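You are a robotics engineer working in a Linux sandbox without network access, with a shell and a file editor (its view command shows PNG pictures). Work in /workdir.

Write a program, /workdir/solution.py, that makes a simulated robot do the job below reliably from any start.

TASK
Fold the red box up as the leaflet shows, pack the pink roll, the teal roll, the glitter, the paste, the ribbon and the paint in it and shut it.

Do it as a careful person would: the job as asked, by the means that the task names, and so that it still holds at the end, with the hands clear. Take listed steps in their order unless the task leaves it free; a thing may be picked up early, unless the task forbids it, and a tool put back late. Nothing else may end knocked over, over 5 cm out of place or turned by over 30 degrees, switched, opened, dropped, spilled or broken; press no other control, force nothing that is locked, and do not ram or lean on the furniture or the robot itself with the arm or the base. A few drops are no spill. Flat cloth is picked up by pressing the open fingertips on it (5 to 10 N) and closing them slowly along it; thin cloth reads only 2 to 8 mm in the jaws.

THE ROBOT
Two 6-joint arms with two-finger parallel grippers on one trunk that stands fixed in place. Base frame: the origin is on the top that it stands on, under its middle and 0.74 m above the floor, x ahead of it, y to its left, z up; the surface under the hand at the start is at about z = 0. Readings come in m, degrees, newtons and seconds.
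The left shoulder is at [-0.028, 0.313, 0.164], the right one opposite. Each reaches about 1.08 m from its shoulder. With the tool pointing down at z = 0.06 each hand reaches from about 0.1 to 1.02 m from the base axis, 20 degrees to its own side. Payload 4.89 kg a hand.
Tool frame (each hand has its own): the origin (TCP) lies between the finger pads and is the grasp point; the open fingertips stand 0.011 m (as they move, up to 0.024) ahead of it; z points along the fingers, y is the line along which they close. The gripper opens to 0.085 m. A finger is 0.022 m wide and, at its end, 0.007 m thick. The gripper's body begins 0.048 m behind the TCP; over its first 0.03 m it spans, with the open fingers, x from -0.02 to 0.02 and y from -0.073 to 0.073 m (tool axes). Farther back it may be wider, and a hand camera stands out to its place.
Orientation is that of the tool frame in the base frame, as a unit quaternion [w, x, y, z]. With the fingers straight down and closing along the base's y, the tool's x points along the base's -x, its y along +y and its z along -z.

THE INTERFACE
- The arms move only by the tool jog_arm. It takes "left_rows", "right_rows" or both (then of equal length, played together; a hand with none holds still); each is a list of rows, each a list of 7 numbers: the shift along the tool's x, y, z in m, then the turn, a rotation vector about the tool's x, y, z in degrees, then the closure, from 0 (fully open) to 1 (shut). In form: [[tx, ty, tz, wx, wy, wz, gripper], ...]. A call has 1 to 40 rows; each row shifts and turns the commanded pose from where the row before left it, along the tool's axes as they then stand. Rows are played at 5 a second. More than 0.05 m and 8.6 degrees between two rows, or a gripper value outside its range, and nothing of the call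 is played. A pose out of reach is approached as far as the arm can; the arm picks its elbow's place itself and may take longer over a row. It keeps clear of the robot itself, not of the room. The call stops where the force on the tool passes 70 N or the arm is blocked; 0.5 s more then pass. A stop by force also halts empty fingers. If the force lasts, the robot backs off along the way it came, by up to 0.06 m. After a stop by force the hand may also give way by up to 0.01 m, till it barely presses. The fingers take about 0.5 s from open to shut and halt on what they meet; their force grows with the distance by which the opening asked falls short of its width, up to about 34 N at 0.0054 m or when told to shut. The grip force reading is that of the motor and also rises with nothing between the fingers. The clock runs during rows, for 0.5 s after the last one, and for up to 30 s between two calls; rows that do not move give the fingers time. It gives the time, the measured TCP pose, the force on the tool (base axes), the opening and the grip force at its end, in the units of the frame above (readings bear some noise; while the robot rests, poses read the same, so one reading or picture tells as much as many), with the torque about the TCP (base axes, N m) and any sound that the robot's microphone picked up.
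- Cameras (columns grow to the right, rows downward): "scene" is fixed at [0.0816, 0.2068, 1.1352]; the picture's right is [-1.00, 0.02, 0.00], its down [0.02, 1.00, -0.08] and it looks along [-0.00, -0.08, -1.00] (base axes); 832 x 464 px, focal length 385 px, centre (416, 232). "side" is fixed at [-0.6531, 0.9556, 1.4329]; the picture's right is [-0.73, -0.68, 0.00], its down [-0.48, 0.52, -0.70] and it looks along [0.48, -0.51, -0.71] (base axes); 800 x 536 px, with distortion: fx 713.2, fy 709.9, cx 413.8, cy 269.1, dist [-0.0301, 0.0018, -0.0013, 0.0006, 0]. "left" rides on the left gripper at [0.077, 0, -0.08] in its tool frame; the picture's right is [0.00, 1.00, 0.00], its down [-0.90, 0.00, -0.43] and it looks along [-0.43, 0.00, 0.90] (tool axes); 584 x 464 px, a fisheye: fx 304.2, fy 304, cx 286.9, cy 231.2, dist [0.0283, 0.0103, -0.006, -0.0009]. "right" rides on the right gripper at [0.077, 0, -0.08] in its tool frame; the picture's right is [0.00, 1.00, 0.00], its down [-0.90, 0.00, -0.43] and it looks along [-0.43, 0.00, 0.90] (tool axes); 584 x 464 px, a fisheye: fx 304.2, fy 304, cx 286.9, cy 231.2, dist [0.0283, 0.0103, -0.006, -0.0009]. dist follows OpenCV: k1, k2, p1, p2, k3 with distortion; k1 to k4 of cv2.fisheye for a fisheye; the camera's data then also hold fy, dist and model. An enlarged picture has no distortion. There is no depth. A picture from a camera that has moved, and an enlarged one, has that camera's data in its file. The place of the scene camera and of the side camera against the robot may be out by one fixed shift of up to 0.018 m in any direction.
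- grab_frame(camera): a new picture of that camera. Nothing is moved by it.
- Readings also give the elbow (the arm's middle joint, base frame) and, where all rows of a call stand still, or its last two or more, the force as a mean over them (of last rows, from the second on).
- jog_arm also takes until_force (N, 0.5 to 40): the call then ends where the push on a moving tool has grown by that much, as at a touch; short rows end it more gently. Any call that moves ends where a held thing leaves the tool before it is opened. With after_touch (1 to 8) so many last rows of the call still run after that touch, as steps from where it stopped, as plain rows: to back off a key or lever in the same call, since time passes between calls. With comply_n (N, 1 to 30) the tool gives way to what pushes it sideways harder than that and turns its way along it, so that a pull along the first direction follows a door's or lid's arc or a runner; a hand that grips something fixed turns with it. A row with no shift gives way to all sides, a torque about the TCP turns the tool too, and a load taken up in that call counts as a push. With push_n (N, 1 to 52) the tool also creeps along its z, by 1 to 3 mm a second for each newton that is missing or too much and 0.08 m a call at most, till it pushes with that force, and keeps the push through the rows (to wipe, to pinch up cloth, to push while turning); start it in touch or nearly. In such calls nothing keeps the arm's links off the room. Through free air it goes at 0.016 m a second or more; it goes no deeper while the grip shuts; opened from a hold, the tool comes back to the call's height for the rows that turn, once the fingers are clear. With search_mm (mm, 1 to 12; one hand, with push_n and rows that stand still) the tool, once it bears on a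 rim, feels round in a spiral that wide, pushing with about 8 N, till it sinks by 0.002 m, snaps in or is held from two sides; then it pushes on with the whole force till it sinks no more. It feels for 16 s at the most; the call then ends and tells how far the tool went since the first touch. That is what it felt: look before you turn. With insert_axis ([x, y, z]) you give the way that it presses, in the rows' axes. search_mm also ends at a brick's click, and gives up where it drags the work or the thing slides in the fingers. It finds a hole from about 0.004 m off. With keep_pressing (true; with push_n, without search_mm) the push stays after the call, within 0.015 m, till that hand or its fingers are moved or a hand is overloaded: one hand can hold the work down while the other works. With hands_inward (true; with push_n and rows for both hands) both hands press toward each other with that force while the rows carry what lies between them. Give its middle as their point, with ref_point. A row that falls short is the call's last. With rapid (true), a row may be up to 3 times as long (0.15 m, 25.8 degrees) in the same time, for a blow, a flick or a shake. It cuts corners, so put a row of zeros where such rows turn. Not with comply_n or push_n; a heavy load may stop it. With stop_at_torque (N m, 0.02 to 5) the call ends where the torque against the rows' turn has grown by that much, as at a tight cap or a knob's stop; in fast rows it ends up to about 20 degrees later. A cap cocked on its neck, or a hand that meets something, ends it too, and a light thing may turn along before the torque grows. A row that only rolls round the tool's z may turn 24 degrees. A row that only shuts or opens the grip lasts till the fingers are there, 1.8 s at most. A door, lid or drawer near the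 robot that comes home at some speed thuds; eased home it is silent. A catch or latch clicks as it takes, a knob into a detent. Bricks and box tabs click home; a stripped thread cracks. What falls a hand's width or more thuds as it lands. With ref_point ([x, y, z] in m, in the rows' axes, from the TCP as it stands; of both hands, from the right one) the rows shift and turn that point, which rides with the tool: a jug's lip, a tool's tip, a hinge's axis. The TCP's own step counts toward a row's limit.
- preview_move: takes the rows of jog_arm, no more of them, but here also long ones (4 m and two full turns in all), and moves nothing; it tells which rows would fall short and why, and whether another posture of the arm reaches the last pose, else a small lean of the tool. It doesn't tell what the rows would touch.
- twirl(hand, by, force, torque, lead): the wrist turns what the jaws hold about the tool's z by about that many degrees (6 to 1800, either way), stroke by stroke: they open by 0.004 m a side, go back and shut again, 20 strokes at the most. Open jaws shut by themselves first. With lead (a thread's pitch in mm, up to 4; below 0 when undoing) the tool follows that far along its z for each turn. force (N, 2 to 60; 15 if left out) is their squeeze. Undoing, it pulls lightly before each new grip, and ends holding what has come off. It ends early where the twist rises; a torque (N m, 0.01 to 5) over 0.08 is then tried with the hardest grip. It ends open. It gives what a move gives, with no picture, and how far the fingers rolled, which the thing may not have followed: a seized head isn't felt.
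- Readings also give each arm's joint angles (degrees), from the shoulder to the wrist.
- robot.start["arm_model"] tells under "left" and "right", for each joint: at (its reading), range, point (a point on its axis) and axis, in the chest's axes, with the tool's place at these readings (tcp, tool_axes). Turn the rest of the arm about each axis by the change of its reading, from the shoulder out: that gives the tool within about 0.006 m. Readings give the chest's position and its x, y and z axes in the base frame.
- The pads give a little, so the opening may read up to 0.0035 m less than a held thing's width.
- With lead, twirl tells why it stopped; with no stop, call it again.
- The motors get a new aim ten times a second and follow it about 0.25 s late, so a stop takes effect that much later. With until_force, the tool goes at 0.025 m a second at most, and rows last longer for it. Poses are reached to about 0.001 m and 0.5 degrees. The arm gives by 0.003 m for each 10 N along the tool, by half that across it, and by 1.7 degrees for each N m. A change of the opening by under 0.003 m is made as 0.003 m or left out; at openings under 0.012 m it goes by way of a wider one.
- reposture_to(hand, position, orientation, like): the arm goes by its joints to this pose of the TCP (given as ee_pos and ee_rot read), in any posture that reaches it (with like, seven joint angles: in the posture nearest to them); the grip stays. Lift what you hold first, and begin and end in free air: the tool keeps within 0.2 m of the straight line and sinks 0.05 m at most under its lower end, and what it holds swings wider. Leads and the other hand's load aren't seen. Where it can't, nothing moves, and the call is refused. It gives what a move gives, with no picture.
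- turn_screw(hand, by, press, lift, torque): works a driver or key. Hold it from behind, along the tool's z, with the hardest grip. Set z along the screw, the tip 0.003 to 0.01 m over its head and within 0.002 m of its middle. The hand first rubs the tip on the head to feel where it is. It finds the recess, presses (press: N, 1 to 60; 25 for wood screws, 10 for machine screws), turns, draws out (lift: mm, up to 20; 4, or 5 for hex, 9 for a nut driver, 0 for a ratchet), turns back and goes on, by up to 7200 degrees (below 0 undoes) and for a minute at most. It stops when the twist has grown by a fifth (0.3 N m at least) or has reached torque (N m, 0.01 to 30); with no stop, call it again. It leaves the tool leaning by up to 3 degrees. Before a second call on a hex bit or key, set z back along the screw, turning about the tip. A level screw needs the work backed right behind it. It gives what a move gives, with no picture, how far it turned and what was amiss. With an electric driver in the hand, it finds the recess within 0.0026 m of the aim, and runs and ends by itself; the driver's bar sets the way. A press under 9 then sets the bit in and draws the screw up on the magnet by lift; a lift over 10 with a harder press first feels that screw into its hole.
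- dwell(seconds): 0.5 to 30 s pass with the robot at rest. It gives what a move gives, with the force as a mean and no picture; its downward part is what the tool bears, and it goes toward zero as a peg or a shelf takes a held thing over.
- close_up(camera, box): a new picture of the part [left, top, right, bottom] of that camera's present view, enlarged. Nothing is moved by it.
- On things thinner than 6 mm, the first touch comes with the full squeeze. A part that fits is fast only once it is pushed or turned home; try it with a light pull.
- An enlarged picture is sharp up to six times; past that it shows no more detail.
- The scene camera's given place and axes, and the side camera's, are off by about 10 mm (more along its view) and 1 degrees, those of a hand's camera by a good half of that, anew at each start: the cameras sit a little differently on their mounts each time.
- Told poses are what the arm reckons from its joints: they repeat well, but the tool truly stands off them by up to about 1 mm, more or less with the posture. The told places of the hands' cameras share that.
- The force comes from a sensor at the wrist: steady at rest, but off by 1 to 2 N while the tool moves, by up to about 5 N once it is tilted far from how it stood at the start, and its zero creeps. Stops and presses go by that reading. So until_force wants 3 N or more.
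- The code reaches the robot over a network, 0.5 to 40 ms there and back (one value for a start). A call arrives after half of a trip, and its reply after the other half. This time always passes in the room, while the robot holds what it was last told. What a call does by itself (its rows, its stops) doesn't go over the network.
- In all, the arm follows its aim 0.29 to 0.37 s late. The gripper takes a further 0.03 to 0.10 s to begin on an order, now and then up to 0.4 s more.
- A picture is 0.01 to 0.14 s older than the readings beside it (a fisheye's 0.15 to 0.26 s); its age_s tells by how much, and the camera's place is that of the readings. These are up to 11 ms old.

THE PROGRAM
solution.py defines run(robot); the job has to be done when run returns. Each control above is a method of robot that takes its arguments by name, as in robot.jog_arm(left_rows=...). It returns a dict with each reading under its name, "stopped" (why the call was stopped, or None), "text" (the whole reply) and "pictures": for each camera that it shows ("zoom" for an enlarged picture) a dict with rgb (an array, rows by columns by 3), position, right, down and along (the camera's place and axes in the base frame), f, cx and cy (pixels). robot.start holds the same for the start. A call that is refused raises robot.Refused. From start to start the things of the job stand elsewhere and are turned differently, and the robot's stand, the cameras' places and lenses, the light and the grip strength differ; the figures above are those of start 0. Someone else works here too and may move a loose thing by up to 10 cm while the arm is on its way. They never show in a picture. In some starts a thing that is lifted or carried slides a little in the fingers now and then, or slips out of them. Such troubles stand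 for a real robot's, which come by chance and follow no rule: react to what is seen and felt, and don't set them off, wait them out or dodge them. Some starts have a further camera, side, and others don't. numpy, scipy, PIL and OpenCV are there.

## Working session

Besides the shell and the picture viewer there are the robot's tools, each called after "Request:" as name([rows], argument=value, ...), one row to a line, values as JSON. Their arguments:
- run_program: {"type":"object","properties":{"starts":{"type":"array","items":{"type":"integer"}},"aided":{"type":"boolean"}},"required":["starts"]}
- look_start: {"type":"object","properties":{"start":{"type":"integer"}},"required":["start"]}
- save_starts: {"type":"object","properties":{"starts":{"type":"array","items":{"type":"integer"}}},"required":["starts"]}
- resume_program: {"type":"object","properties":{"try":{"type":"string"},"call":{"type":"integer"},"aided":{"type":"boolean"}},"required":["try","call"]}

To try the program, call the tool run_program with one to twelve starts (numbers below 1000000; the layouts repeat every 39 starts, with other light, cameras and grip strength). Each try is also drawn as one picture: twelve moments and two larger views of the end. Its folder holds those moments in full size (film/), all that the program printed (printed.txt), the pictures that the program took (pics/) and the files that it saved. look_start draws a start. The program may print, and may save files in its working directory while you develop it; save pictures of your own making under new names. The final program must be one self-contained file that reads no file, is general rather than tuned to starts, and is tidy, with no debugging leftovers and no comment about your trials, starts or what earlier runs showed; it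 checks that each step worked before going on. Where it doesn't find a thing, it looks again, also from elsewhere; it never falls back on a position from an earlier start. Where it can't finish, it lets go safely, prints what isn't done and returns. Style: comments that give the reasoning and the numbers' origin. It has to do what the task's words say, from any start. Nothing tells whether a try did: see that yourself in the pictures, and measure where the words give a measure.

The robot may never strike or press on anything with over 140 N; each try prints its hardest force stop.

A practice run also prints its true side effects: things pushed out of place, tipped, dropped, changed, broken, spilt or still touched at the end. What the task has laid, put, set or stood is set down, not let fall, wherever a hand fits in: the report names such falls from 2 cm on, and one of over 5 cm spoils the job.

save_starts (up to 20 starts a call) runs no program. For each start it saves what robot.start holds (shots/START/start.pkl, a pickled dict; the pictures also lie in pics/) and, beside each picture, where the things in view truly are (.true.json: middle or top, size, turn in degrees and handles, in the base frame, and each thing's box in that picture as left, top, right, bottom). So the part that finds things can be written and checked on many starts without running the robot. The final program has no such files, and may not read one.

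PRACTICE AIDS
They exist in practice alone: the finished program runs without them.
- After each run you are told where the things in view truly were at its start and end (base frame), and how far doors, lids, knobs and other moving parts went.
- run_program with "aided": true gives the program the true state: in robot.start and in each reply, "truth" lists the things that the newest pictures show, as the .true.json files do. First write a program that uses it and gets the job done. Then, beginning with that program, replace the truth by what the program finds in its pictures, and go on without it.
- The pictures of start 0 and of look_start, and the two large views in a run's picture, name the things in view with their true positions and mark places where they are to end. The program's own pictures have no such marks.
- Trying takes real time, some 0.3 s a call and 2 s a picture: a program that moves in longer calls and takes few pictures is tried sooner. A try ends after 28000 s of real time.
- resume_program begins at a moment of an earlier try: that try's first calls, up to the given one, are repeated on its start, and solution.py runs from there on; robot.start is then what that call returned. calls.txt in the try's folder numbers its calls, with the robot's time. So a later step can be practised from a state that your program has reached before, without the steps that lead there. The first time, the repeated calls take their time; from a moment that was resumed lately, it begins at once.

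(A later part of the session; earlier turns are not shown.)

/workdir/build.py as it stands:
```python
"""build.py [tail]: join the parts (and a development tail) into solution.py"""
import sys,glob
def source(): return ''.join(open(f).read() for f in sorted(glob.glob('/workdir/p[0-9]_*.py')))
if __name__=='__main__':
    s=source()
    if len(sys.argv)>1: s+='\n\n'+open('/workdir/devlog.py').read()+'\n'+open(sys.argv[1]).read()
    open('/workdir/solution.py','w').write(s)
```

```bash
cd /workdir; ls; wc -l p*.py t*.py devlog.py build.py; cat p1_base.py
```

```text
__pycache__
at.sh
build.py
cam.py
chk.py
dev.py
devlog.py
dry.py
dry2.py
dry3.py
env.py
geo.py
half2.py
kin.py
lg.sh
lib.py
log.txt
map.py
mont.py
mount1.pkl
obst.py
old_sol_030.py
p1_base.py
p2_arms.py
p3_tray.py
p4_lid.py
pics
runs
s1.py
s2.py
s3.py
s4.py
s4b.py
s5.py
s6.py
shots
solution.py
start0
steps.py
summ.py
t1.py
t2.py
t_geo.py
t_vis.py
te.py
tl.py
ts.py
tv.py
vis.py
wp.py
  284 p1_base.py
  176 p2_arms.py
  349 p3_tray.py
  149 p4_lid.py
   13 t1.py
   23 t2.py
   33 t_geo.py
   25 t_vis.py
   14 te.py
   21 tl.py
   14 ts.py
   22 tv.py
   72 devlog.py
    7 build.py
 1202 total
from typing import NamedTuple

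import cv2
import numpy as np
from scipy.ndimage import map_coordinates
from scipy.optimize import least_squares
from scipy.spatial.transform import Rotation

X, Y, Z = np.eye(3)
HANDS = ('left', 'right')


class Trouble(Exception):
    """A step did not work and could not be put right."""


def vec(*a):
    return np.array(a, float)


def sin(deg):
    return np.sin(np.radians(deg))


def cos(deg):
    return np.cos(np.radians(deg))


def unit(a):
    return a / (np.linalg.norm(a, axis=-1, keepdims=True) + 1e-12)


def turn(axis, deg):
    x, y, z = axis
    k = np.array([[0, -z, y], [z, 0, -x], [-y, x, 0]])
    return np.eye(3) + sin(deg) * k + (1 - cos(deg)) * k @ k


def azimuth(d):
    return np.degrees(np.arctan2(d[1], d[0]))


# ---------------------------------------------------------------- the card
# Flat blank in mm, measured in rectified pictures: u runs from the middle of
# the floor toward the lid, v to the left. The card is 3 thick and bends about
# its mid plane.
HALF = 1.5
FLOOR_U, FLOOR_V = 71.5, 86.4      # creases round the floor
WALL = 51.0                        # height of a wall above its crease
EAR_U = 68.3                       # creases of the ears
FRONT_REACH = 106.5                # front crease to the inner wall's cut edge


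def mirrored(half):
    return half + [(u, -v) for u, v in half[::-1]]


def panels():
    """name: (parent, point of the crease, direction away from it, outline, its cut edges)"""
    out = {'floor': (None, None, None, mirrored([(-FLOOR_U, FLOOR_V), (FLOOR_U, FLOOR_V)]), ())}
    rim = FLOOR_V + WALL
    ear = [(EAR_U, 90), (127.7, 90), (127.7, 125.5), (107.7, 135.5), (EAR_U, 135.5)]
    wing = [(130, 82), (131.5, 90), (137, 99.5), (152, 112), (177, 125), (234, 125), (250.6, 82)]
    for s, hand in zip((1, -1), HANDS):
        side = [(-EAR_U, FLOOR_V * s), (-EAR_U, rim * s), (EAR_U, rim * s), (EAR_U, FLOOR_V * s)]
        out[hand + ' side'] = ('floor', side[0], (0, s), side, (1,))
        for a, end in ((-1, ' front ear'), (1, ' back ear')):
            out[hand + end] = (hand + ' side', (EAR_U * a, 0), (a, 0),
                               [(u * a, v * s) for u, v in ear], (0, 1, 2, 3))
    for name, parent, near, far, cut in (
            ('front wall', 'floor', (-71.5, 86.5), (-122.5, 86.5), (0, 2)),
            ('wall top', 'front wall', (-122.5, 83.4), (-128.8, 83.4), ()),
            ('inner wall', 'wall top', (-128.8, 83.4), (-178.0, 80.8), (0, 1, 2)),
            ('back wall', 'floor', (71.5, 86.0), (122.5, 86.0), (0, 2)),
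            ('lid', 'back wall', (122.5, 82.0), (255.4, 82.0), ()),
            ('flap', 'lid', (255.4, 77.0), (299.7, 66.0), (0, 1, 2))):
        out[name] = (parent, near, (np.sign(near[0]), 0), mirrored([near, far]), cut)
    for s, hand in zip((1, -1), HANDS):
        out[hand + ' wing'] = ('lid', (0, 82 * s), (0, s), [(u, v * s) for u, v in wing], range(6))
    return out


PANELS = panels()
NAMES = list(PANELS)
OUTLINES = [np.array(PANELS[name][3], float) for name in NAMES]


def edge_samples():
    """Points every 5 mm along all outlines: place, outward normal, panel, whether the edge is cut."""
    rows = []
    for i, outline in enumerate(OUTLINES):
        for e, (a, b) in enumerate(zip(outline, np.roll(outline, -1, 0))):
            length = np.linalg.norm(b - a)
            normal = vec(b[1] - a[1], a[0] - b[0]) / length
            normal *= np.sign(normal @ (a - outline.mean(0)))
            count = max(1, int((length - 4) / 5))
            for t in (2 + (np.arange(count) + 0.5) * (length - 4) / count) / length:
                p = a + (b - a) * t
                if p[0] > -177.9 or not 27 < abs(p[1]) < 67:      # the two tabs stand out there
                    rows.append([*p, 0, *normal, 0, i, e in PANELS[NAMES[i]][4]])
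    rows = np.array(rows)
    return rows[:, :3], rows[:, 3:6], rows[:, 6].astype(int), rows[:, 7] > 0


EDGE_AT, EDGE_OUT, EDGE_OF, EDGE_CUT = edge_samples()


def frames(shape):
    """Rotation and shift of each panel, from flat (u, v, 0) to the base frame.

    A shape holds x, y, yaw and each crease's angle; z and pitch (about the
    front wall's foot) are for when the box is held up."""
    yaw = turn(Z, shape['yaw'])
    rot = yaw @ turn(Y, -shape.get('pitch', 0))
    middle = vec(shape['x'], shape['y'], shape.get('z', 0) + HALF)
    out = {'floor': (rot, middle + (yaw - rot) @ vec(-FLOOR_U - HALF, 0, -HALF))}
    for name, (parent, at, away, _, _) in PANELS.items():
        if parent:
            bend, at = turn((away[1], -away[0], 0), shape.get(name, 0)), vec(*at, 0)
            rot, shift = out[parent]
            out[name] = (rot @ bend, rot @ (at - bend @ at) + shift)
    return np.array([out[n][0] for n in NAMES]), np.array([out[n][1] for n in NAMES])


def place(frame, owner, points):
    return np.einsum('nij,nj->ni', frame[0][owner], points) + frame[1][owner]


def first_hit(frame, eye, points, skip, margin):
    """Share of the way from the eye to each point at which card is first met (inf for never)."""
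    first = np.full(len(points), np.inf)
    for i, (rot, shift, outline) in enumerate(zip(*frame, OUTLINES)):
        e, p = (eye - shift) @ rot, (points - shift) @ rot
        t = (e[2] - np.sign(e[2]) * HALF) / (e[2] - p[:, 2] + 1e-9)
        q = (e[:2] + t[:, None] * (p[:, :2] - e[:2]))[:, None] - outline
        d = unit(np.roll(outline, -1, 0) - outline)
        side = d[:, 0] * q[..., 1] - d[:, 1] * q[..., 0]
        hit = ((side > -margin).all(1) | (side < margin).all(1)) & (t > 0) & (skip != i)
        first[hit] = np.minimum(first, t)[hit]
    return first


# ---------------------------------------------------------------- seeing
class Camera:
    """What stays the same for a hand's camera: its colour cast and how it sits off its told place."""

    def __init__(self, picture):
        # The start picture shows mostly table and walls, which are near grey.
        rgb = picture['rgb'][::4, ::4].reshape(-1, 3).astype(np.float32)
        level = rgb.sum(1)
        self.gain = 150 / np.median(rgb[level > np.percentile(level, 55)], 0)
        self.mount = np.zeros(6)      # shift in mm and turn in degrees, in its own axes


class View:
    def __init__(self, picture, camera):
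        self.lens, self.camera = picture, camera
        self.told = np.array(picture['position']) * 1000
        u, _, v = np.linalg.svd(np.array([picture[k] for k in ('right', 'down', 'along')]).T)
        self.axes = u @ v
        self.rgb = cv2.GaussianBlur(picture['rgb'].astype(np.float32), (0, 0), 0.7) * camera.gain
        self.red = self.rgb[..., 0] - self.rgb[..., 1]
        self.light = self.rgb[..., 0] + self.rgb[..., 1] + 10

    def eye(self):
        return self.told + self.axes @ self.camera.mount[:3]

    def project(self, points):
        axes = self.axes @ Rotation.from_rotvec(self.camera.mount[3:], degrees=True).as_matrix()
        d, c = (points - self.eye()) @ axes, self.lens
        r = np.hypot(d[..., 0], d[..., 1]) + 1e-9
        t = np.minimum(np.arctan2(r, d[..., 2]), 1.4)
        scale = t * np.polyval([*c['dist'][::-1], 1], t * t) / r
        return np.stack([c['cx'] + c['f'] * d[..., 0] * scale, c['cy'] + c['fy'] * d[..., 1] * scale], -1)

    def inside(self, uv):
        return ((uv > 6) & (uv < vec(*self.red.shape[::-1]) - 7)).all(-1)

    @staticmethod
    def sample(image, uv):
        return map_coordinates(image, [uv[..., 1], uv[..., 0]], order=1, mode='nearest')

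    def outline(self, shape):
        """Points where red should end in this view: panel, place in it, place in the room, way out."""
        frame, eye = frames(shape), self.eye()
        rot, middle = frame[0][EDGE_OF], place(frame, EDGE_OF, EDGE_AT)
        ray = unit(eye - middle)
        facing = (ray * rot[:, :, 2]).sum(1)
        outward = np.einsum('nij,nj->ni', rot, EDGE_OUT)
        across = unit(np.cross(np.cross(outward, rot[:, :, 2]), ray))
        across *= np.sign((across * outward).sum(1))[:, None]
        # A cut edge is not red, so red ends at the face turned to us. A bent
        # crease is round and red, and shows only against the background.
        offset = np.where(EDGE_CUT[:, None], np.sign(facing)[:, None] * rot[:, :, 2], across) * HALF
        points = middle + offset
        keep = (abs(facing) > 0.2) & self.inside(self.project(points))
        keep &= np.where(EDGE_CUT, first_hit(frame, eye, points, EDGE_OF, 2) > 0.98,
                         np.isinf(first_hit(frame, eye, points + 3 * across, -1, 0.5)))
        local = EDGE_AT + np.einsum('nji,nj->ni', rot, offset)
        return EDGE_OF[keep], local[keep], points[keep], across[keep]

    def match(self, shape, reach):
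        """Look across the expected outline, up to reach mm, for the nearest step from red to not red."""
        owner, local, points, across = self.outline(shape)
        uv = self.project(points)
        normal = self.project(points + across) - uv
        span = np.clip(reach * np.linalg.norm(normal, axis=1), 2.5, 30)
        normal = unit(normal)
        steps = np.arange(-span.max(initial=1) - 4, span.max(initial=1) + 4, 0.5)
        line = uv[:, None] + steps[None, :, None] * normal[:, None]
        red, light = self.sample(self.red, line), self.sample(self.light, line)
        inner, outer = np.s_[:, :-11], np.s_[:, 11:]      # 2.5 px to either side
        half = (red[inner] + red[outer]) / 2
        before, after = red[:, 5:-6] - half, red[:, 6:-5] - half
        at = steps[5:-6] + 0.5 * before / np.maximum(before - after, 1e-6)
        # Card reads 0.45 or more in red / light, all else under 0.3; the black fingers are no edge.
        good = ((before > 0) & (after <= 0) & (red[inner] > 0.35 * light[inner])
                & (red[outer] < 0.27 * light[outer]) & (red[inner] - red[outer] > 20)
                & (light[outer] > 90) & (abs(at) < span[:, None]))
        best = np.argmin(np.where(good, abs(at), 1e9), 1)
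        row = np.arange(len(best))
        hit = good[row, best]
        return owner[hit], local[hit], normal[hit], (uv + at[row, best][:, None] * normal)[hit]

    def clashes(self, shape):
        """For points 7 mm to either side of the outline: whether their colour speaks against this shape."""
        frame, eye = frames(shape), self.eye()
        points = np.vstack([place(frame, EDGE_OF, EDGE_AT + side * EDGE_OUT) for side in (-7, 7)])
        points = points[self.inside(self.project(points))]
        red, light = (self.sample(image, self.project(points)) for image in (self.red, self.light))
        card = np.isfinite(first_hit(frame, eye, points, -1, -3)) & (light > 90)
        bare = np.isinf(first_hit(frame, eye, points, -1, 4)) & (light > 90)
        return np.r_[(red < 0.15 * light)[card] & (light > 200)[card], (red > 0.35 * light)[bare]]

    def rims(self, shape, panel):
        """Score for a panel that stands before red: its cut edge should show there as a line that is not red."""
        frame, eye = frames(shape), self.eye()
        pick = EDGE_CUT & (EDGE_OF == NAMES.index(panel))
        rot, points = frame[0][NAMES.index(panel)], place(frame, EDGE_OF[pick], EDGE_AT[pick])
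        seen = ((unit(eye - points) * (EDGE_OUT[pick] @ rot.T)).sum(1) > 0.4) & self.inside(self.project(points))
        points = points[seen & (first_hit(frame, eye, points, EDGE_OF[pick], 1) > 0.98)]
        uv = self.project(points[:, None] + vec(-6, -1.5, 0, 1.5, 6)[:, None] * rot[:, 2])
        red = self.sample(self.red, uv) > 0.33 * self.sample(self.light, uv)
        return (red[:, 0] & red[:, 4] & ~red[:, 2]).sum() - red.all(1).sum()

    def misses(self, frame, matched):
        owner, local, normal, uv = matched
        return ((self.project(place(frame, owner, local)) - uv) * normal).sum(1)


def fit(views, shape, spread, calibrate=(), reaches=(8, 4, 2.5, 2)):
    """Adjust the entries of shape named in spread (their uncertainty), and the given cameras' mounts.

    Returns the new shape and, for each panel, how many outline points agree with it."""
    shape, names = dict(shape), list(spread)
    prior = np.r_[[shape.get(n, 0) for n in names], np.zeros(6 * len(calibrate))]
    # A hand's camera is told to about 5 mm (more along its view) and 0.6 degrees; an edge is found to half a pixel.
    sigma = np.r_[list(spread.values()), [5, 5, 10, 0.6, 0.6, 0.6] * len(calibrate)]
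    x = np.concatenate([prior[:len(names)]] + [c.mount for c in calibrate])

    def apply(x):
        shape.update(zip(names, x))
        for camera, mount in zip(calibrate, x[len(names):].reshape(-1, 6)):
            camera.mount = mount.copy()
        return frames(shape)

    def residuals(x):
        frame = apply(x)
        miss = np.concatenate([v.misses(frame, m) for v, m in zip(views, matches)]) / slack
        return np.r_[slack * np.sign(miss) * np.sqrt(np.log1p(miss ** 2)), 0.5 * (x - prior) / sigma]      # Cauchy loss

    for reach in reaches:
        apply(x)
        matches, slack = [v.match(shape, reach) for v in views], max(0.5, reach / 4)
        x = least_squares(residuals, x, x_scale=sigma, max_nfev=8).x
    frame = apply(x)
    agree = np.concatenate([m[0][abs(v.misses(frame, m)) < 1.5] for v, m in zip(views, matches)])
    return shape, dict(zip(NAMES, np.bincount(agree, minlength=len(NAMES))))


def scan(views, shape, name, values):
    """The shape with the value of one crease that the pictures bear out best."""
    return max(({**shape, name: a} for a in values),
               key=lambda s: sum(len(v.match(s, 4)[0]) - v.clashes(s).sum() + 2 * v.rims(s, name) for v in views))
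```

```bash
cd /workdir; cat p2_arms.py
```

```text
# ---------------------------------------------------------------- the arms
def pointing(camera, lean=0, toward=0):
    """Tool axes: fingers down, the camera at one azimuth, the hand leaning toward another."""
    return turn((-sin(toward), cos(toward), 0), lean) @ turn(Z, camera + 180) @ np.diag([-1., 1, -1])


def tip_ahead(gap):
    """The fingers swing on 57 mm links: their tips are 11 mm ahead of the TCP open, 24 shut."""
    return np.sqrt(57.15 ** 2 - (gap / 2 - 5) ** 2) - 33.25


class Pose(NamedTuple):
    at: np.ndarray        # TCP in mm
    axes: np.ndarray
    gap: float = 0        # opening asked of the fingers
    pace: float = 45      # mm a row on the way here

    def moved(self, shift):
        return self._replace(at=self.at + shift)

    def backed(self, way):
        return self.moved(-way * self.axes[:, 2])

    def opened(self, gap):
        return self._replace(gap=gap)

    def slowly(self, pace):
        return self._replace(pace=pace)


def balls(links):
    """Cover (start, end, radius) links with balls: rows of x, y, z, radius."""
    return np.array([[*p, radius] for a, b, radius in links
                     for p in np.linspace(a, b, int(np.linalg.norm(b - a) / radius * 2) + 2)])


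def between(a, b):
    return (np.linalg.norm(a[:, None, :3] - b[:, :3], axis=2) - a[:, None, 3] - b[:, 3]).min()


# The post that carries the scene camera, measured in the pictures like the room below.
POST = balls([(vec(0, 0, 0), vec(0, 0, 50), 55), (vec(-30, 0, 100), vec(50, 0, 100), 40),
              (vec(0, 0, 100), vec(-100, 0, 800), 35)])


def arm_body(hand, pose):
    """Balls round an arm in this pose, and how far it is from its limits and from itself.

    The link lengths are those of arm_model; the left arm is the right one's mirror image."""
    flip = vec(1, -1 if hand == 'left' else 1, 1)
    p, (x, y, z), foot = pose.at * flip, pose.axes.T * flip, vec(60, -420, 164)
    third = p - 242 * z
    heading = azimuth(third - foot) - np.degrees(np.arcsin(min(1, 134 / np.hypot(*(third - foot)[:2]))))
    ahead, aside = vec(cos(heading), sin(heading), 0), vec(-sin(heading), cos(heading), 0)
    link = unit(np.cross(z, aside))
    second = third - 100 * link
    first = second - 134 * aside
    r = first - foot
    bend = np.degrees(np.arccos(np.clip((r @ r - 425 ** 2 - 392 ** 2) / (2 * 425 * 392), -1, 1)))
    lift = azimuth((r[2], r @ ahead)) - azimuth((425 + 392 * cos(bend), 392 * sin(bend)))
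    elbow = foot + 425 * (sin(lift) * ahead + cos(lift) * Z)
    roll = azimuth((-link @ x, np.cross(x, link) @ z))
    root = balls([(foot - 164 * Z, foot + 20 * Z, 65), (foot + 40 * aside, foot + 160 * aside, 60),
                  (foot + 138 * aside, elbow + 138 * aside, 55)])
    fore = balls([(elbow + 10 * aside, elbow + 160 * aside, 62), (elbow + 7 * aside, first + 7 * aside, 42)])
    wrist = balls([(first - 15 * aside, second - 7 * aside, 43), (second - 15 * link, third, 43),
                   (third - 15 * z, third + 100 * z, 43)])
    tool = balls([(p - 140 * z, p - 85 * z, 40), (p - 65 * z - 45 * y, p - 65 * z + 45 * y, 20),
                  (p - 88 * z + 40 * x, p - 88 * z + 80 * x, 20), (p - 40 * z, p - 10 * z, 15)])
    spare = min(5 * (160 - bend), 3 * (bend - 15), 2 * (174 - abs(roll)), 3 * (72 - 90 + np.degrees(np.arccos(abs(z @ aside)))),
                between(root, np.vstack([wrist, tool])), between(fore, tool))
    return np.vstack([root, fore, wrist, tool]) * [*flip, 1], spare


def room_gap(body):
    """Distance to the walls, the shelf, the standing leaflet, the table and the post."""
    x, y, z, radius = body.T
    shelf = np.hypot(np.maximum(520 - x, 0), np.maximum(470 - z, 0))
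    face = np.max([0.4 * z - 0.92 * (x - 305), z - 270, x - 560, 0 * x], 0)
    leaflet = np.hypot(face, np.maximum(np.interp(x, (305, 420), (225, 190)) - y, 0))
    table = np.where(radius < 44, z + 15 * (radius < 16), np.inf)      # the fingers may come down to it
    return min((np.min([y + 540, 735 - x, shelf, leaflet, table], 0) - radius).min(), between(body, POST))


def clearance(poses):
    """The least room in mm that the arms have in these poses."""
    bodies, spares = zip(*(arm_body(hand, pose) for hand, pose in poses.items()))
    return min(*spares, *map(room_gap, bodies), between(*bodies) if len(bodies) > 1 else np.inf)


def lean_and_roll(hand, axes):
    """The tool's lean as a rotation vector, and the camera's azimuth as the wrist has to wind to it."""
    axis = np.cross(-Z, axes[:, 2])
    lean = azimuth((-axes[2, 2], np.linalg.norm(axis)))
    least = -50 if hand == 'left' else -310      # the last joint's two ends meet about there
    roll = azimuth(turn(unit(axis), -lean) @ axes[:, 0])
    return vec(*unit(axis)[:2] * lean, (roll - least) % 360 + least)


def stride(hand, start, end):
    """The poses, one a row, that lead from start to end."""
    a, b = lean_and_roll(hand, start.axes), lean_and_roll(hand, end.axes)
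    swing = np.degrees(Rotation.from_matrix(start.axes.T @ end.axes).magnitude())
    if swing < 40:
        b[2] = a[2] + (b[2] - a[2] + 180) % 360 - 180
    if swing > 8.4:
        swing = np.linalg.norm((b - a)[:2]) + abs(b - a)[2]
    count = int(np.ceil(max(0.1, np.linalg.norm(end.at - start.at) / end.pace - 1e-6, swing / 8.4)))
    poses = []
    for share in np.arange(1, count + 1) / count:
        *lean, roll = a + (b - a) * share
        axes = turn(unit(vec(*lean, 0)), np.hypot(*lean)) @ pointing(roll)
        poses.append(Pose(start.at + (end.at - start.at) * share, axes, end.gap))
    return poses


class Arms:
    def __init__(self, robot):
        self.robot, self.reply, self.heard = robot, robot.start, ''
        self.aim = {hand: self.measured(hand) for hand in HANDS}

    def measured(self, hand):
        w, *xyz = self.reply[hand + '_ee_rot']
        return Pose(vec(*self.reply[hand + '_ee_pos']) * 1000, Rotation.from_quat([*xyz, w]).as_matrix(),
                    float(np.clip(self.reply[hand + '_grip_width'] * 1000, 0, 85)))

    def force(self, hand):
        return vec(*self.reply[hand + '_wrist_force'])

    def plan(self, ways):
        """Rows of poses for both hands together, and the least room along them."""
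        paths = {}
        for hand in HANDS:
            paths[hand] = [self.aim[hand]]
            for pose in ways.get(hand, ()):
                paths[hand] += stride(hand, paths[hand][-1], pose)
        count = max(map(len, paths.values()))
        rows = [{hand: path[min(i, len(path) - 1)] for hand, path in paths.items()} for i in range(1, count)]
        return rows, min(map(clearance, rows[::-2]), default=np.inf)

    def move(self, rest=0, **ways):
        """Take each named hand through its poses; two rows of rest let it settle for a reading or picture."""
        rows, room = self.plan(ways)
        if room < min(-5, clearance(self.aim) - 1):
            raise Trouble('there is no room for the arms')
        rows += (rows[-1:] or [dict(self.aim)]) * rest
        for first in range(0, len(rows), 40):
            steps = {hand + '_rows': [self.step(hand, row[hand]) for row in rows[first:first + 40]] for hand in ways}
            self.note(self.robot.jog_arm(**steps))

    def travel(self, **ways):
        """A move through free air: where the arms would meet, one of them sets out later."""
        options = [{**ways, late: [self.aim[late]] * wait + ways[late]} for wait in (0, 4, 8, 16) for late in ways]
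        self.move(2, **max(options, key=lambda option: min(self.plan(option)[1], 15)))

    def go(self, hand, *poses, rest=0):
        self.move(rest, **{hand: poses})

    def step(self, hand, pose):
        last, self.aim[hand] = self.aim[hand], pose
        swing = Rotation.from_matrix(last.axes.T @ pose.axes).as_rotvec(degrees=True)
        return [*map(float, [*(pose.at - last.at) @ last.axes / 1000, *swing, 1 - pose.gap / 85])]

    def note(self, reply):
        self.reply = reply
        self.heard += reply['text']
        # A hand that presses as hard as we ever ask stands 12 mm off its aim.
        astray = any(np.linalg.norm(self.measured(h).at - self.aim[h].at) > 20 for h in HANDS)
        if reply['stopped'] or astray:
            self.aim = {h: self.measured(h).opened(self.aim[h].gap) for h in HANDS}
            raise Trouble('an arm was stopped: ' + (reply['stopped'] or 'it fell short'))

    def wait(self, seconds):
        self.note(self.robot.dwell(seconds=seconds))
```

```bash
cd /workdir; cat p3_tray.py
```

```text
# ---------------------------------------------------------------- poses by the box
OTHER = dict(zip(HANDS, HANDS[::-1]))
SIGN = {'left': 1, 'right': -1}
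# Where the blank is worked on: here both arms get at all of it, between the post and the leaflet.
BENCH = dict(x=274, y=50, yaw=-8)
PEAK = [144, 0]
WIDE = (20, 14, 8, 4, 2.5, 2)      # mm, round by round, for a fit that starts far off
HOVER = 105       # fingertip height that clears the raised walls
LOCKED = {'front wall': 90, 'wall top': 84, 'inner wall': 96, 'left side': 89, 'right side': 89,
          'left front ear': 90, 'right front ear': 90}
EAR_ANGLES = (*range(92, 70, -4), *range(48, -20, -12))
SETTLE = 4        # seconds for a crease to take its set; it then keeps 0.58 of the angle it was held at


def on_panel(shape, panel, point, axes, gap=0, corner=(0, 0)):
    """Pose that brings the fingertips (or that corner of them, in tool x and y) to a point of a panel."""
    rot, shift = (part[NAMES.index(panel)] for part in frames(shape))
    return Pose(rot @ (point - axes @ vec(*corner, tip_ahead(gap))) + shift, rot @ axes, gap)


def by_box(shape, point, axes, gap=0, corner=(0, 0)):
    """The same for a point (u, v, height above the table)."""
    return on_panel(shape, 'floor', point - HALF * Z, axes, gap, corner)


def sweep(shape, count, **goal):
    """Shapes in equal steps toward the goal; spaces in the names of creases are written as _."""
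    goal = {name.replace('_', ' '): value for name, value in goal.items()}
    return [{**shape, **{n: shape.get(n, 0) + (v - shape.get(n, 0)) * i / count for n, v in goal.items()}}
            for i in range(1, count + 1)]


def search(view, shape, reach, swing):
    """The place and yaw near the given ones at which red lies within the card's outline and not outside it."""
    frame = frames({**shape, 'x': 0, 'y': 0, 'yaw': 0})
    points = np.vstack([place(frame, EDGE_OF[::3], (EDGE_AT + side * EDGE_OUT)[::3]) for side in (-8, 8)])
    weight = np.where(np.isfinite(first_hit(frame, 300 * Z, points, -1, 0)), 1, -1)
    # Dark things (the post, the fingers) may hide the card, so they count neither way.
    red = np.where(view.red > 0.35 * view.light, 1, -1.0 * (view.light > 150)).astype(np.float32)
    best = vec(shape['x'], shape['y'], shape['yaw'])
    for step, twist, count in ((16, 6, max(reach // 16, swing // 6)), (5, 2, 4)):
        cover = cv2.GaussianBlur(red, (0, 0), step / 3)
        span = np.arange(-count, count + 1)
        shifts = np.array([(x, y, 0) for x in span * step for y in span * step]) + vec(*best[:2], 0)
        yaws = best[2] + span * twist
        score = [view.sample(cover, view.project(shifts[:, None] + points @ turn(Z, a).T)) @ weight for a in yaws]
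        i, j = np.unravel_index(np.argmax(score), np.shape(score))
        best = vec(*shifts[j, :2], yaws[i])
    return {**shape, **dict(zip(('x', 'y', 'yaw'), best))}


# ---------------------------------------------------------------- the tray
class Tray:
    """Finds the blank and folds its lower part, steps 2 to 6 of the leaflet."""

    def __init__(self, robot):
        self.robot, self.arms = robot, Arms(robot)
        self.cameras = {hand: Camera(robot.start['pictures'][hand]) for hand in HANDS}
        self.shape = dict(x=200, y=50, yaw=0)      # only the middle of the first search

    def angle(self, crease):
        return self.shape.get(crease, 0)

    def finger(self, point, axes, gap=0, corner=(0, 0)):
        return by_box(self.shape, vec(*point), axes, gap, corner)

    def stands_at(self, spot):
        off = vec(*[self.shape[k] - spot[k] for k in spot])
        return np.hypot(*off[:2]) < 11 and abs(off[2]) < 5

    def view(self, hand):
        return View(self.robot.grab_frame(camera=hand)['pictures'][hand], self.cameras[hand])

    def track(self, views, unknown=(), calibrate=(), reaches=(7, 3.5, 2)):
        """Fit the shape to these views; unknown maps creases to the angles to try. Tells if it fits."""
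        shape = self.shape
        for crease in unknown:
            shape = scan(views, shape, crease, unknown[crease])
        # Ears show only against red and the wall top is too narrow, so their angles are not refined.
        spread = {n: 10 if n in unknown else 2 for n in NAMES
                  if (shape.get(n) or n in unknown) and not n.endswith(('ear', 'top'))}
        mounts = [camera.mount for camera in calibrate]
        shape, agree = fit(views, shape, {'x': 8, 'y': 8, 'yaw': 2, **spread}, calibrate, reaches)
        # Shadows and cut edges make up to 4 % of the points clash, a shift by some centimetres 10 % or more.
        good = sum(agree.values()) >= 30 and np.concatenate([v.clashes(shape) for v in views]).mean() < 0.08
        if good:
            self.shape = shape
        else:
            for camera, mount in zip(calibrate, mounts):
                camera.mount = mount
        return good

    def look(self, hands=HANDS, unknown=(), **how):
        if not self.track([self.view(hand) for hand in hands], unknown, **how):
            raise Trouble('the box is not as it should be')

    def gauge(self, hand, crease, angles):
        """While the box is held down, only the crease that was worked on needs a look."""
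        views = [self.view(hand)]
        self.shape = fit(views, scan(views, self.shape, crease, angles), {crease: 10})[0]

    def survey(self, unknown=(), calibrate=()):
        """Look for the box from high above, if need be from further places. Gives the view."""
        for at, camera in ((vec(270, 20, 240), 250), (vec(230, -60, 270), 200), (vec(250, 110, 290), 100)):
            self.arms.travel(left=[Pose(at, pointing(camera), 85)], right=[Pose(vec(450, -260, 240), pointing(-40))])
            view, known = self.view('left'), self.shape
            self.shape = search(view, known, 150, 50)
            if self.track([view], unknown, calibrate, WIDE):
                return view
            self.shape = known
        raise Trouble('the box is not to be seen')

    def withdraw(self):
        """Open whatever is pinched, then draw both hands back along their fingers and up."""
        ways = {}
        for hand, aim in self.arms.aim.items():
            aim = aim.opened(max(aim.gap, self.arms.measured(hand).gap + 12) if self.arms.measured(hand).gap > 1.5 else 0)
            out = aim.backed(50).slowly(12)
            ways[hand] = [aim] * 3 + [out, out.moved(Z * max(0, 150 - out.at[2])).slowly(30)] if aim.at[2] < 260 else [aim]
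        self.arms.move(**ways)

    def ensure(self, crease, least, step, *args):
        """Repeat a step till the crease is seen to stay at that angle; after trouble, find the box anew."""
        for _ in range(4):
            try:
                if self.angle(crease) < least:
                    step(*args)
            except Trouble as trouble:
                print(f'{crease}: {trouble}')
                self.withdraw()
                self.survey({crease: EAR_ANGLES if crease.endswith('ear') else range(0, 95, 4)})
            if self.angle(crease) >= least:
                return
        raise Trouble(f'the {crease} does not stay folded')

    def drag_tips(self, shape, z):
        return {'left': by_box(shape, vec(25, -50, z), pointing(120)),
                'right': by_box(shape, vec(225, -50, z + 1), pointing(-60, 10, -45))}

    def calibrate(self):
        """Views of the still flat card from different sides show how the cameras sit on their mounts."""
        for _ in range(3):
            views = [self.survey((), [self.cameras['left']])]
            self.arms.travel(**{hand: [pose] for hand, pose in self.drag_tips(self.shape, HOVER).items()})
            if self.track(views + [self.view(hand) for hand in HANDS], (), list(self.cameras.values()), WIDE):
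                return
        raise Trouble('the box does not keep still')

    def to_bench(self):
        """Two fingertips pressed on floor and lid slide and turn the blank to the bench."""
        for _ in range(3):
            if self.stands_at(BENCH):
                return
            self.arms.travel(**{hand: [pose] for hand, pose in self.drag_tips(self.shape, HOVER).items()})
            self.look()
            # The card creeps under the fingers: it follows 94 % of their way and 80 % of their turn.
            goal = {k: self.shape[k] + (BENCH[k] - self.shape[k]) / share for k, share in zip(BENCH, (0.94, 0.94, 0.8))}
            start = self.drag_tips(self.shape, 3)
            self.press(start, 13)
            sunk = {hand: self.arms.aim[hand].at - start[hand].at for hand in HANDS}
            way = max(np.linalg.norm(pose.at - start[hand].at) for hand, pose in self.drag_tips(goal, 3).items())
            path = [self.drag_tips(shape, 3) for shape in sweep(self.shape, int(way / 6) + 1, **goal)]
            self.arms.move(1, **{hand: [step[hand].moved(sunk[hand]) for step in path] for hand in HANDS})
            self.let_up(*HANDS)
            self.shape.update(BENCH)
            self.look(reaches=WIDE)

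    def press(self, touching, force, **others):
        """Press these hands down from the poses in which they just touch; the arm gives 1 mm for 3 N."""
        idle = {hand: self.arms.force(hand) for hand in touching}
        self.arms.move(2, **others, **{hand: [pose.moved(5 * Z).slowly(25), pose.moved(-Z * force / 3.3).slowly(4)]
                                       for hand, pose in touching.items()})
        for hand in touching:
            for _ in range(3):
                missing = force - (self.arms.force(hand) - idle[hand])[2]
                if abs(missing) < force / 4:
                    break
                self.arms.go(hand, self.arms.aim[hand].moved(-Z * np.clip(missing / 3, -4, 3)), rest=2)
            else:
                raise Trouble('the card is not under the finger')

    def rise(self, hand):
        aim = self.arms.aim[hand]
        return [aim.moved(12 * Z).slowly(6), aim.moved(Z * max(12, HOVER + 25 - aim.at[2]))]

    def let_up(self, *hands):
        self.arms.move(2, **{hand: self.rise(hand) for hand in hands})

    def begin(self, hand, start, holder, force=20, push=None):
        """Bring one hand over its start and hold the floor down with the other, after a last look.

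        start and holder give the poses for the shape as it then is; push is the way the card will be pushed."""
        arms, other = self.arms, OTHER[hand]
        self.to_bench()
        arms.travel(**{hand: [start().moved(HOVER * Z)], other: [holder().moved(HOVER * Z)]})
        self.look()
        idle = arms.force(other)
        self.press({other: holder()}, force, **{hand: [start().slowly(25)]})
        if push is not None:
            # A pressing arm also shoves sideways (it gives 1 mm for 5 N there); turn that against the push.
            astray = arms.force(other) - idle - 6 * turn(Z, self.shape['yaw']) @ push
            arms.go(other, arms.aim[other].moved(astray * (X + Y) / 5))

    def holder(self, u, v, camera, lean, toward):
        """The holding hand leans away from the other one, and so touches with a corner."""
        return lambda: self.finger((u, v, 3 + 9 * sin(lean)), pointing(camera, lean, toward))

    def peg(self, crease, out, camera_in=False):
        """Poses of the shut fingers, narrow side first, with their leading corner r out from a crease and z up."""
        axes = pointing(azimuth(out) + 180 * camera_in, 1.5, azimuth(-out))
        return lambda r, z: self.finger(crease + r * out + z * Z, axes, corner=(11 if camera_in else -11, 0))

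    def swing_up(self, hand, peg, depth, push, angle):
        """Stand the peg on the table, push it against a flat panel's cut edge and let friction carry that up.

        The crease wants 3.5 N at the edge and the pads' friction is 0.6; the push has a reserve for
        the 1 mm (5 N) by which the arm may stray from the arc."""
        arms, clear = self.arms, depth + 4
        idle, outward = arms.force(hand), unit(peg(1, 0).at - peg(0, 0).at)
        z = -1.5
        for _ in range(3):
            arms.go(hand, peg(clear, z).slowly(2.5), rest=2)
            weight = (arms.force(hand) - idle)[2]
            if weight > 1.5:
                break
            z -= 1.5
        z += (weight - 1) / 3.5      # barely on the table: under more than 6 N the tip would judder as it slides
        r = depth - 1.5
        arms.go(hand, peg(clear, z), peg(r, z).slowly(1.5), rest=2)
        while (missing := push - (arms.force(hand) - idle) @ outward) > 1.5 and r > depth - 7:
            r -= np.clip(missing / 4.5, 0.5, 2)
            arms.go(hand, peg(r, z), rest=2)
        arms.go(hand, *[peg(r - depth * (1 - cos(a)) + 0.7 * sin(a), z + (depth - 2) * sin(a))
                        for a in (3, *range(7, angle + 1, 6))])

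    def carry_up(self, hand, peg, r, z, give, angle):
        """The same for an edge that is already z above the table; the radius gives that much under the load."""
        below, radius, first = min(z - 3, 15), np.hypot(r, z), azimuth((r, z))
        arc = [(radius - np.interp(a - first, (0, 15), (1.5, give)), a) for a in np.arange(first, angle, 4)]
        self.arms.go(hand, peg(r + 5, z - below).slowly(25), peg(r, z - below).slowly(3),
                     *[peg(c * cos(a), c * sin(a) - below) for c, a in arc])

    def fold_side(self, hand):
        """Step 2. It has to end upright, or its ears would stand higher than the wall top. From 135 degrees
        on they bear on the card and the arm gives, so 157 degrees are asked to get 146."""
        s, name = SIGN[hand], hand + ' side'
        peg = self.peg(vec(-55 if s > 0 else 52, FLOOR_V * s, 0), s * Y, s > 0)
        # The holder stands nearly in line with the push, or the blank would turn about it.
        holder = self.holder(-35, -55, -40, 20, -60) if s > 0 else self.holder(45, 40, 140, 16, 145)
        self.begin(hand, lambda: peg(WALL + 4, 5), holder, 32, -s * Y)

        def face(a):
            return peg(38 * cos(a) + HALF * sin(a), HALF + 38 * sin(a) - HALF * cos(a)).slowly(6)

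        if self.angle(name) < 9:
            self.swing_up(hand, peg, WALL, 15, 55)
        else:
            self.carry_up(hand, peg, WALL * cos(self.angle(name)), WALL * sin(self.angle(name)), 2.5, 62)
        self.arms.go(hand, peg(15, 37).slowly(5), *map(face, np.linspace(90, PEAK[0], 9)))
        self.arms.wait(SETTLE)
        self.arms.go(hand, *[face(a).slowly(12) for a in np.linspace(PEAK[0], 80, 5)[1:]], peg(25, 42).slowly(15))
        self.let_up(*HANDS)
        self.look(unknown={name: range(0, 100, 5), f'{hand} front ear': range(0, -45, -10), f'{hand} back ear': range(0, -45, -10)})

    def fold_ear(self, side, end):
        """Step 3. The left hand sweeps the front ears in, the right hand the back ones."""
        s, a = SIGN[side], -1 if end == 'front' else 1
        hand = 'left' if a < 0 else 'right'

        def behind(angle, gap=0):
            """The finger behind the ear, 36 mm from its crease and 20 up; it is 22 by 26 thick there."""
            wall = turn(X, -s * (90 - self.angle(side + ' side')))
            axes = pointing(-90 * a, np.interp(angle, (0, 80), (12 * (a < 0), 0)))      # leans off the post
            along, out = wall @ vec(a * cos(angle), -s * sin(angle), 0), wall @ vec(a * sin(angle), s * cos(angle), 0)
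            thick = 11 * abs(out @ axes[:, 0]) + 13 * abs(out @ axes[:, 1]) + max(0, -30 * out[2])
            crease = vec(EAR_U * a, FLOOR_V * s, HALF) + 20 * wall @ Z
            return self.finger(crease + 36 * along + (thick + HALF + gap) * out, axes)

        def beside(u, v):
            return self.finger((u, v * s, 28), pointing(-90)).slowly(15)

        name = f'{side} {end} ear'
        holder = self.holder(55, -15 * s, 0, 22, 0) if a < 0 else self.holder(-28, -25 * s, 150, 20, 160)
        self.begin(hand, lambda: behind(PEAK[1], 7), holder)
        self.arms.go(hand, *map(behind, np.arange(148, PEAK[1], -10)[::-1]))
        self.arms.wait(SETTLE - 1)
        self.arms.go(hand, *map(behind, np.linspace(125, 60, 4)))
        if end == 'back':
            # The sweeps drag the side back by some 8 degrees, where friction in its crease keeps it.
            self.arms.go(hand, beside(108, 118), beside(55, 118), beside(55, 97).slowly(6), rest=1)
            self.arms.go(hand, beside(55, 112).slowly(6))
            self.shape[side + ' side'] += 6
        self.let_up(*HANDS)
        self.look(unknown={name: EAR_ANGLES})

    def front_edge(self):
        """How far out from the front crease and how high the inner wall's cut edge lies."""
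        frame = frames({**self.shape, 'x': 0, 'y': 0, 'yaw': 0})
        u, _, z = place(frame, [NAMES.index('inner wall')], vec(-FLOOR_U - FRONT_REACH, 0, -HALF)[None])[0]
        return -u - FLOOR_U, z

    def raise_front(self):
        """Step 4. Lifted by its far edge, the whole front would kink and slip off the peg. So the
        inner wall is first given a slight set, till the peg can stand well below that edge."""
        peg, inner = self.peg(vec(-FLOOR_U, 30, 0), -X, True), FRONT_REACH - WALL
        self.begin('left', lambda: peg(FRONT_REACH + 4, 5), self.holder(35, 25, 0, 22, 0), 30, X)
        for _ in range(3):
            if self.front_edge()[1] > 8:
                break
            self.swing_up('left', lambda r, z: peg(WALL + r, z), inner, 13, 43)
            self.arms.wait(SETTLE - 1)
            self.arms.go('left', peg(FRONT_REACH + 4, 34).slowly(6), peg(FRONT_REACH + 4, 60), rest=2)
            self.gauge('left', 'wall top', range(0, 40, 3))
            self.arms.go('left', peg(FRONT_REACH + 4, 8).slowly(25), rest=2)
        self.carry_up('left', peg, *self.front_edge(), 5, 64)
        self.arms.go('left', peg(20, 76).slowly(6), peg(-8, 76).slowly(6))
        self.arms.wait(SETTLE - 2)
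        self.arms.go('left', peg(65, 72).slowly(15), peg(70, 120), rest=2)
        self.gauge('left', 'front wall', range(0, 80, 3))

    def roll_front(self):
        """Steps 5 and 6: one finger pushes the inner wall over the ears and down while the other comes
        down outside and keeps the front wall up; the two squeeze; a press on top clicks the tabs home."""
        def inner(u, z, gap=0, lean=0, pace=5):
            """The pad of the inner finger at u and z."""
            return self.finger((u, 5, z), pointing(90, lean, 180), gap, (0, gap / 2)).slowly(pace)

        def path(*keys):
            """Short steps through these keys, so that the fingers keep time with the arm."""
            return [inner(*key) for a, b in zip(keys, keys[1:])
                    for key in np.linspace(a, b, int(np.abs(np.subtract(a, b)).max() / 4.5) + 2)[1:]]

        arms = self.arms
        arms.go('left', inner(-150, 120, pace=45), inner(-150, 72, pace=25), inner(-100, 72, pace=10))
        arms.go('left', *path((-100, 72, 0, 0), (-76, 74, 28, 0), (-62, 72, 42, 5), (-50, 66, 54, 10), (-43, 56, 56, 15)), rest=2)
        arms.go('left', *path((-43, 56, 56, 15), (-43, 51, 44, 15), (-43, 44, 35, 12), (-43, 34, 34, 6), (-43, 22, 34, 0)), rest=2)
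        # The hand rises as it shuts, so that the tabs can ride over the floor to their slots.
        arms.heard = ''
        arms.go('left', *[inner(gap - 73.5, z, gap) for gap, z in ((28, 22), (22, 23), (17, 24.5), (13, 25.5)) for _ in range(2)],
                inner(-63.7, 25.5, 9.3).opened(0), rest=3)
        arms.go('left', inner(-63.7, 22.5, 9.3).opened(0), rest=2)
        arms.go('left', *[inner(-55.8, 22.5, 25)] * 3, inner(-55.8, 66, 25, pace=20), *[inner(-67.5, 66, pace=20)] * 3)
        self.press({'left': self.finger((-67.5, 5, 55), pointing(90))}, 20)
        self.let_up(*HANDS)
        if 'click' in arms.heard:
            self.shape.update(LOCKED)
        self.look(unknown={'front wall': range(90, 30, -6)})
```

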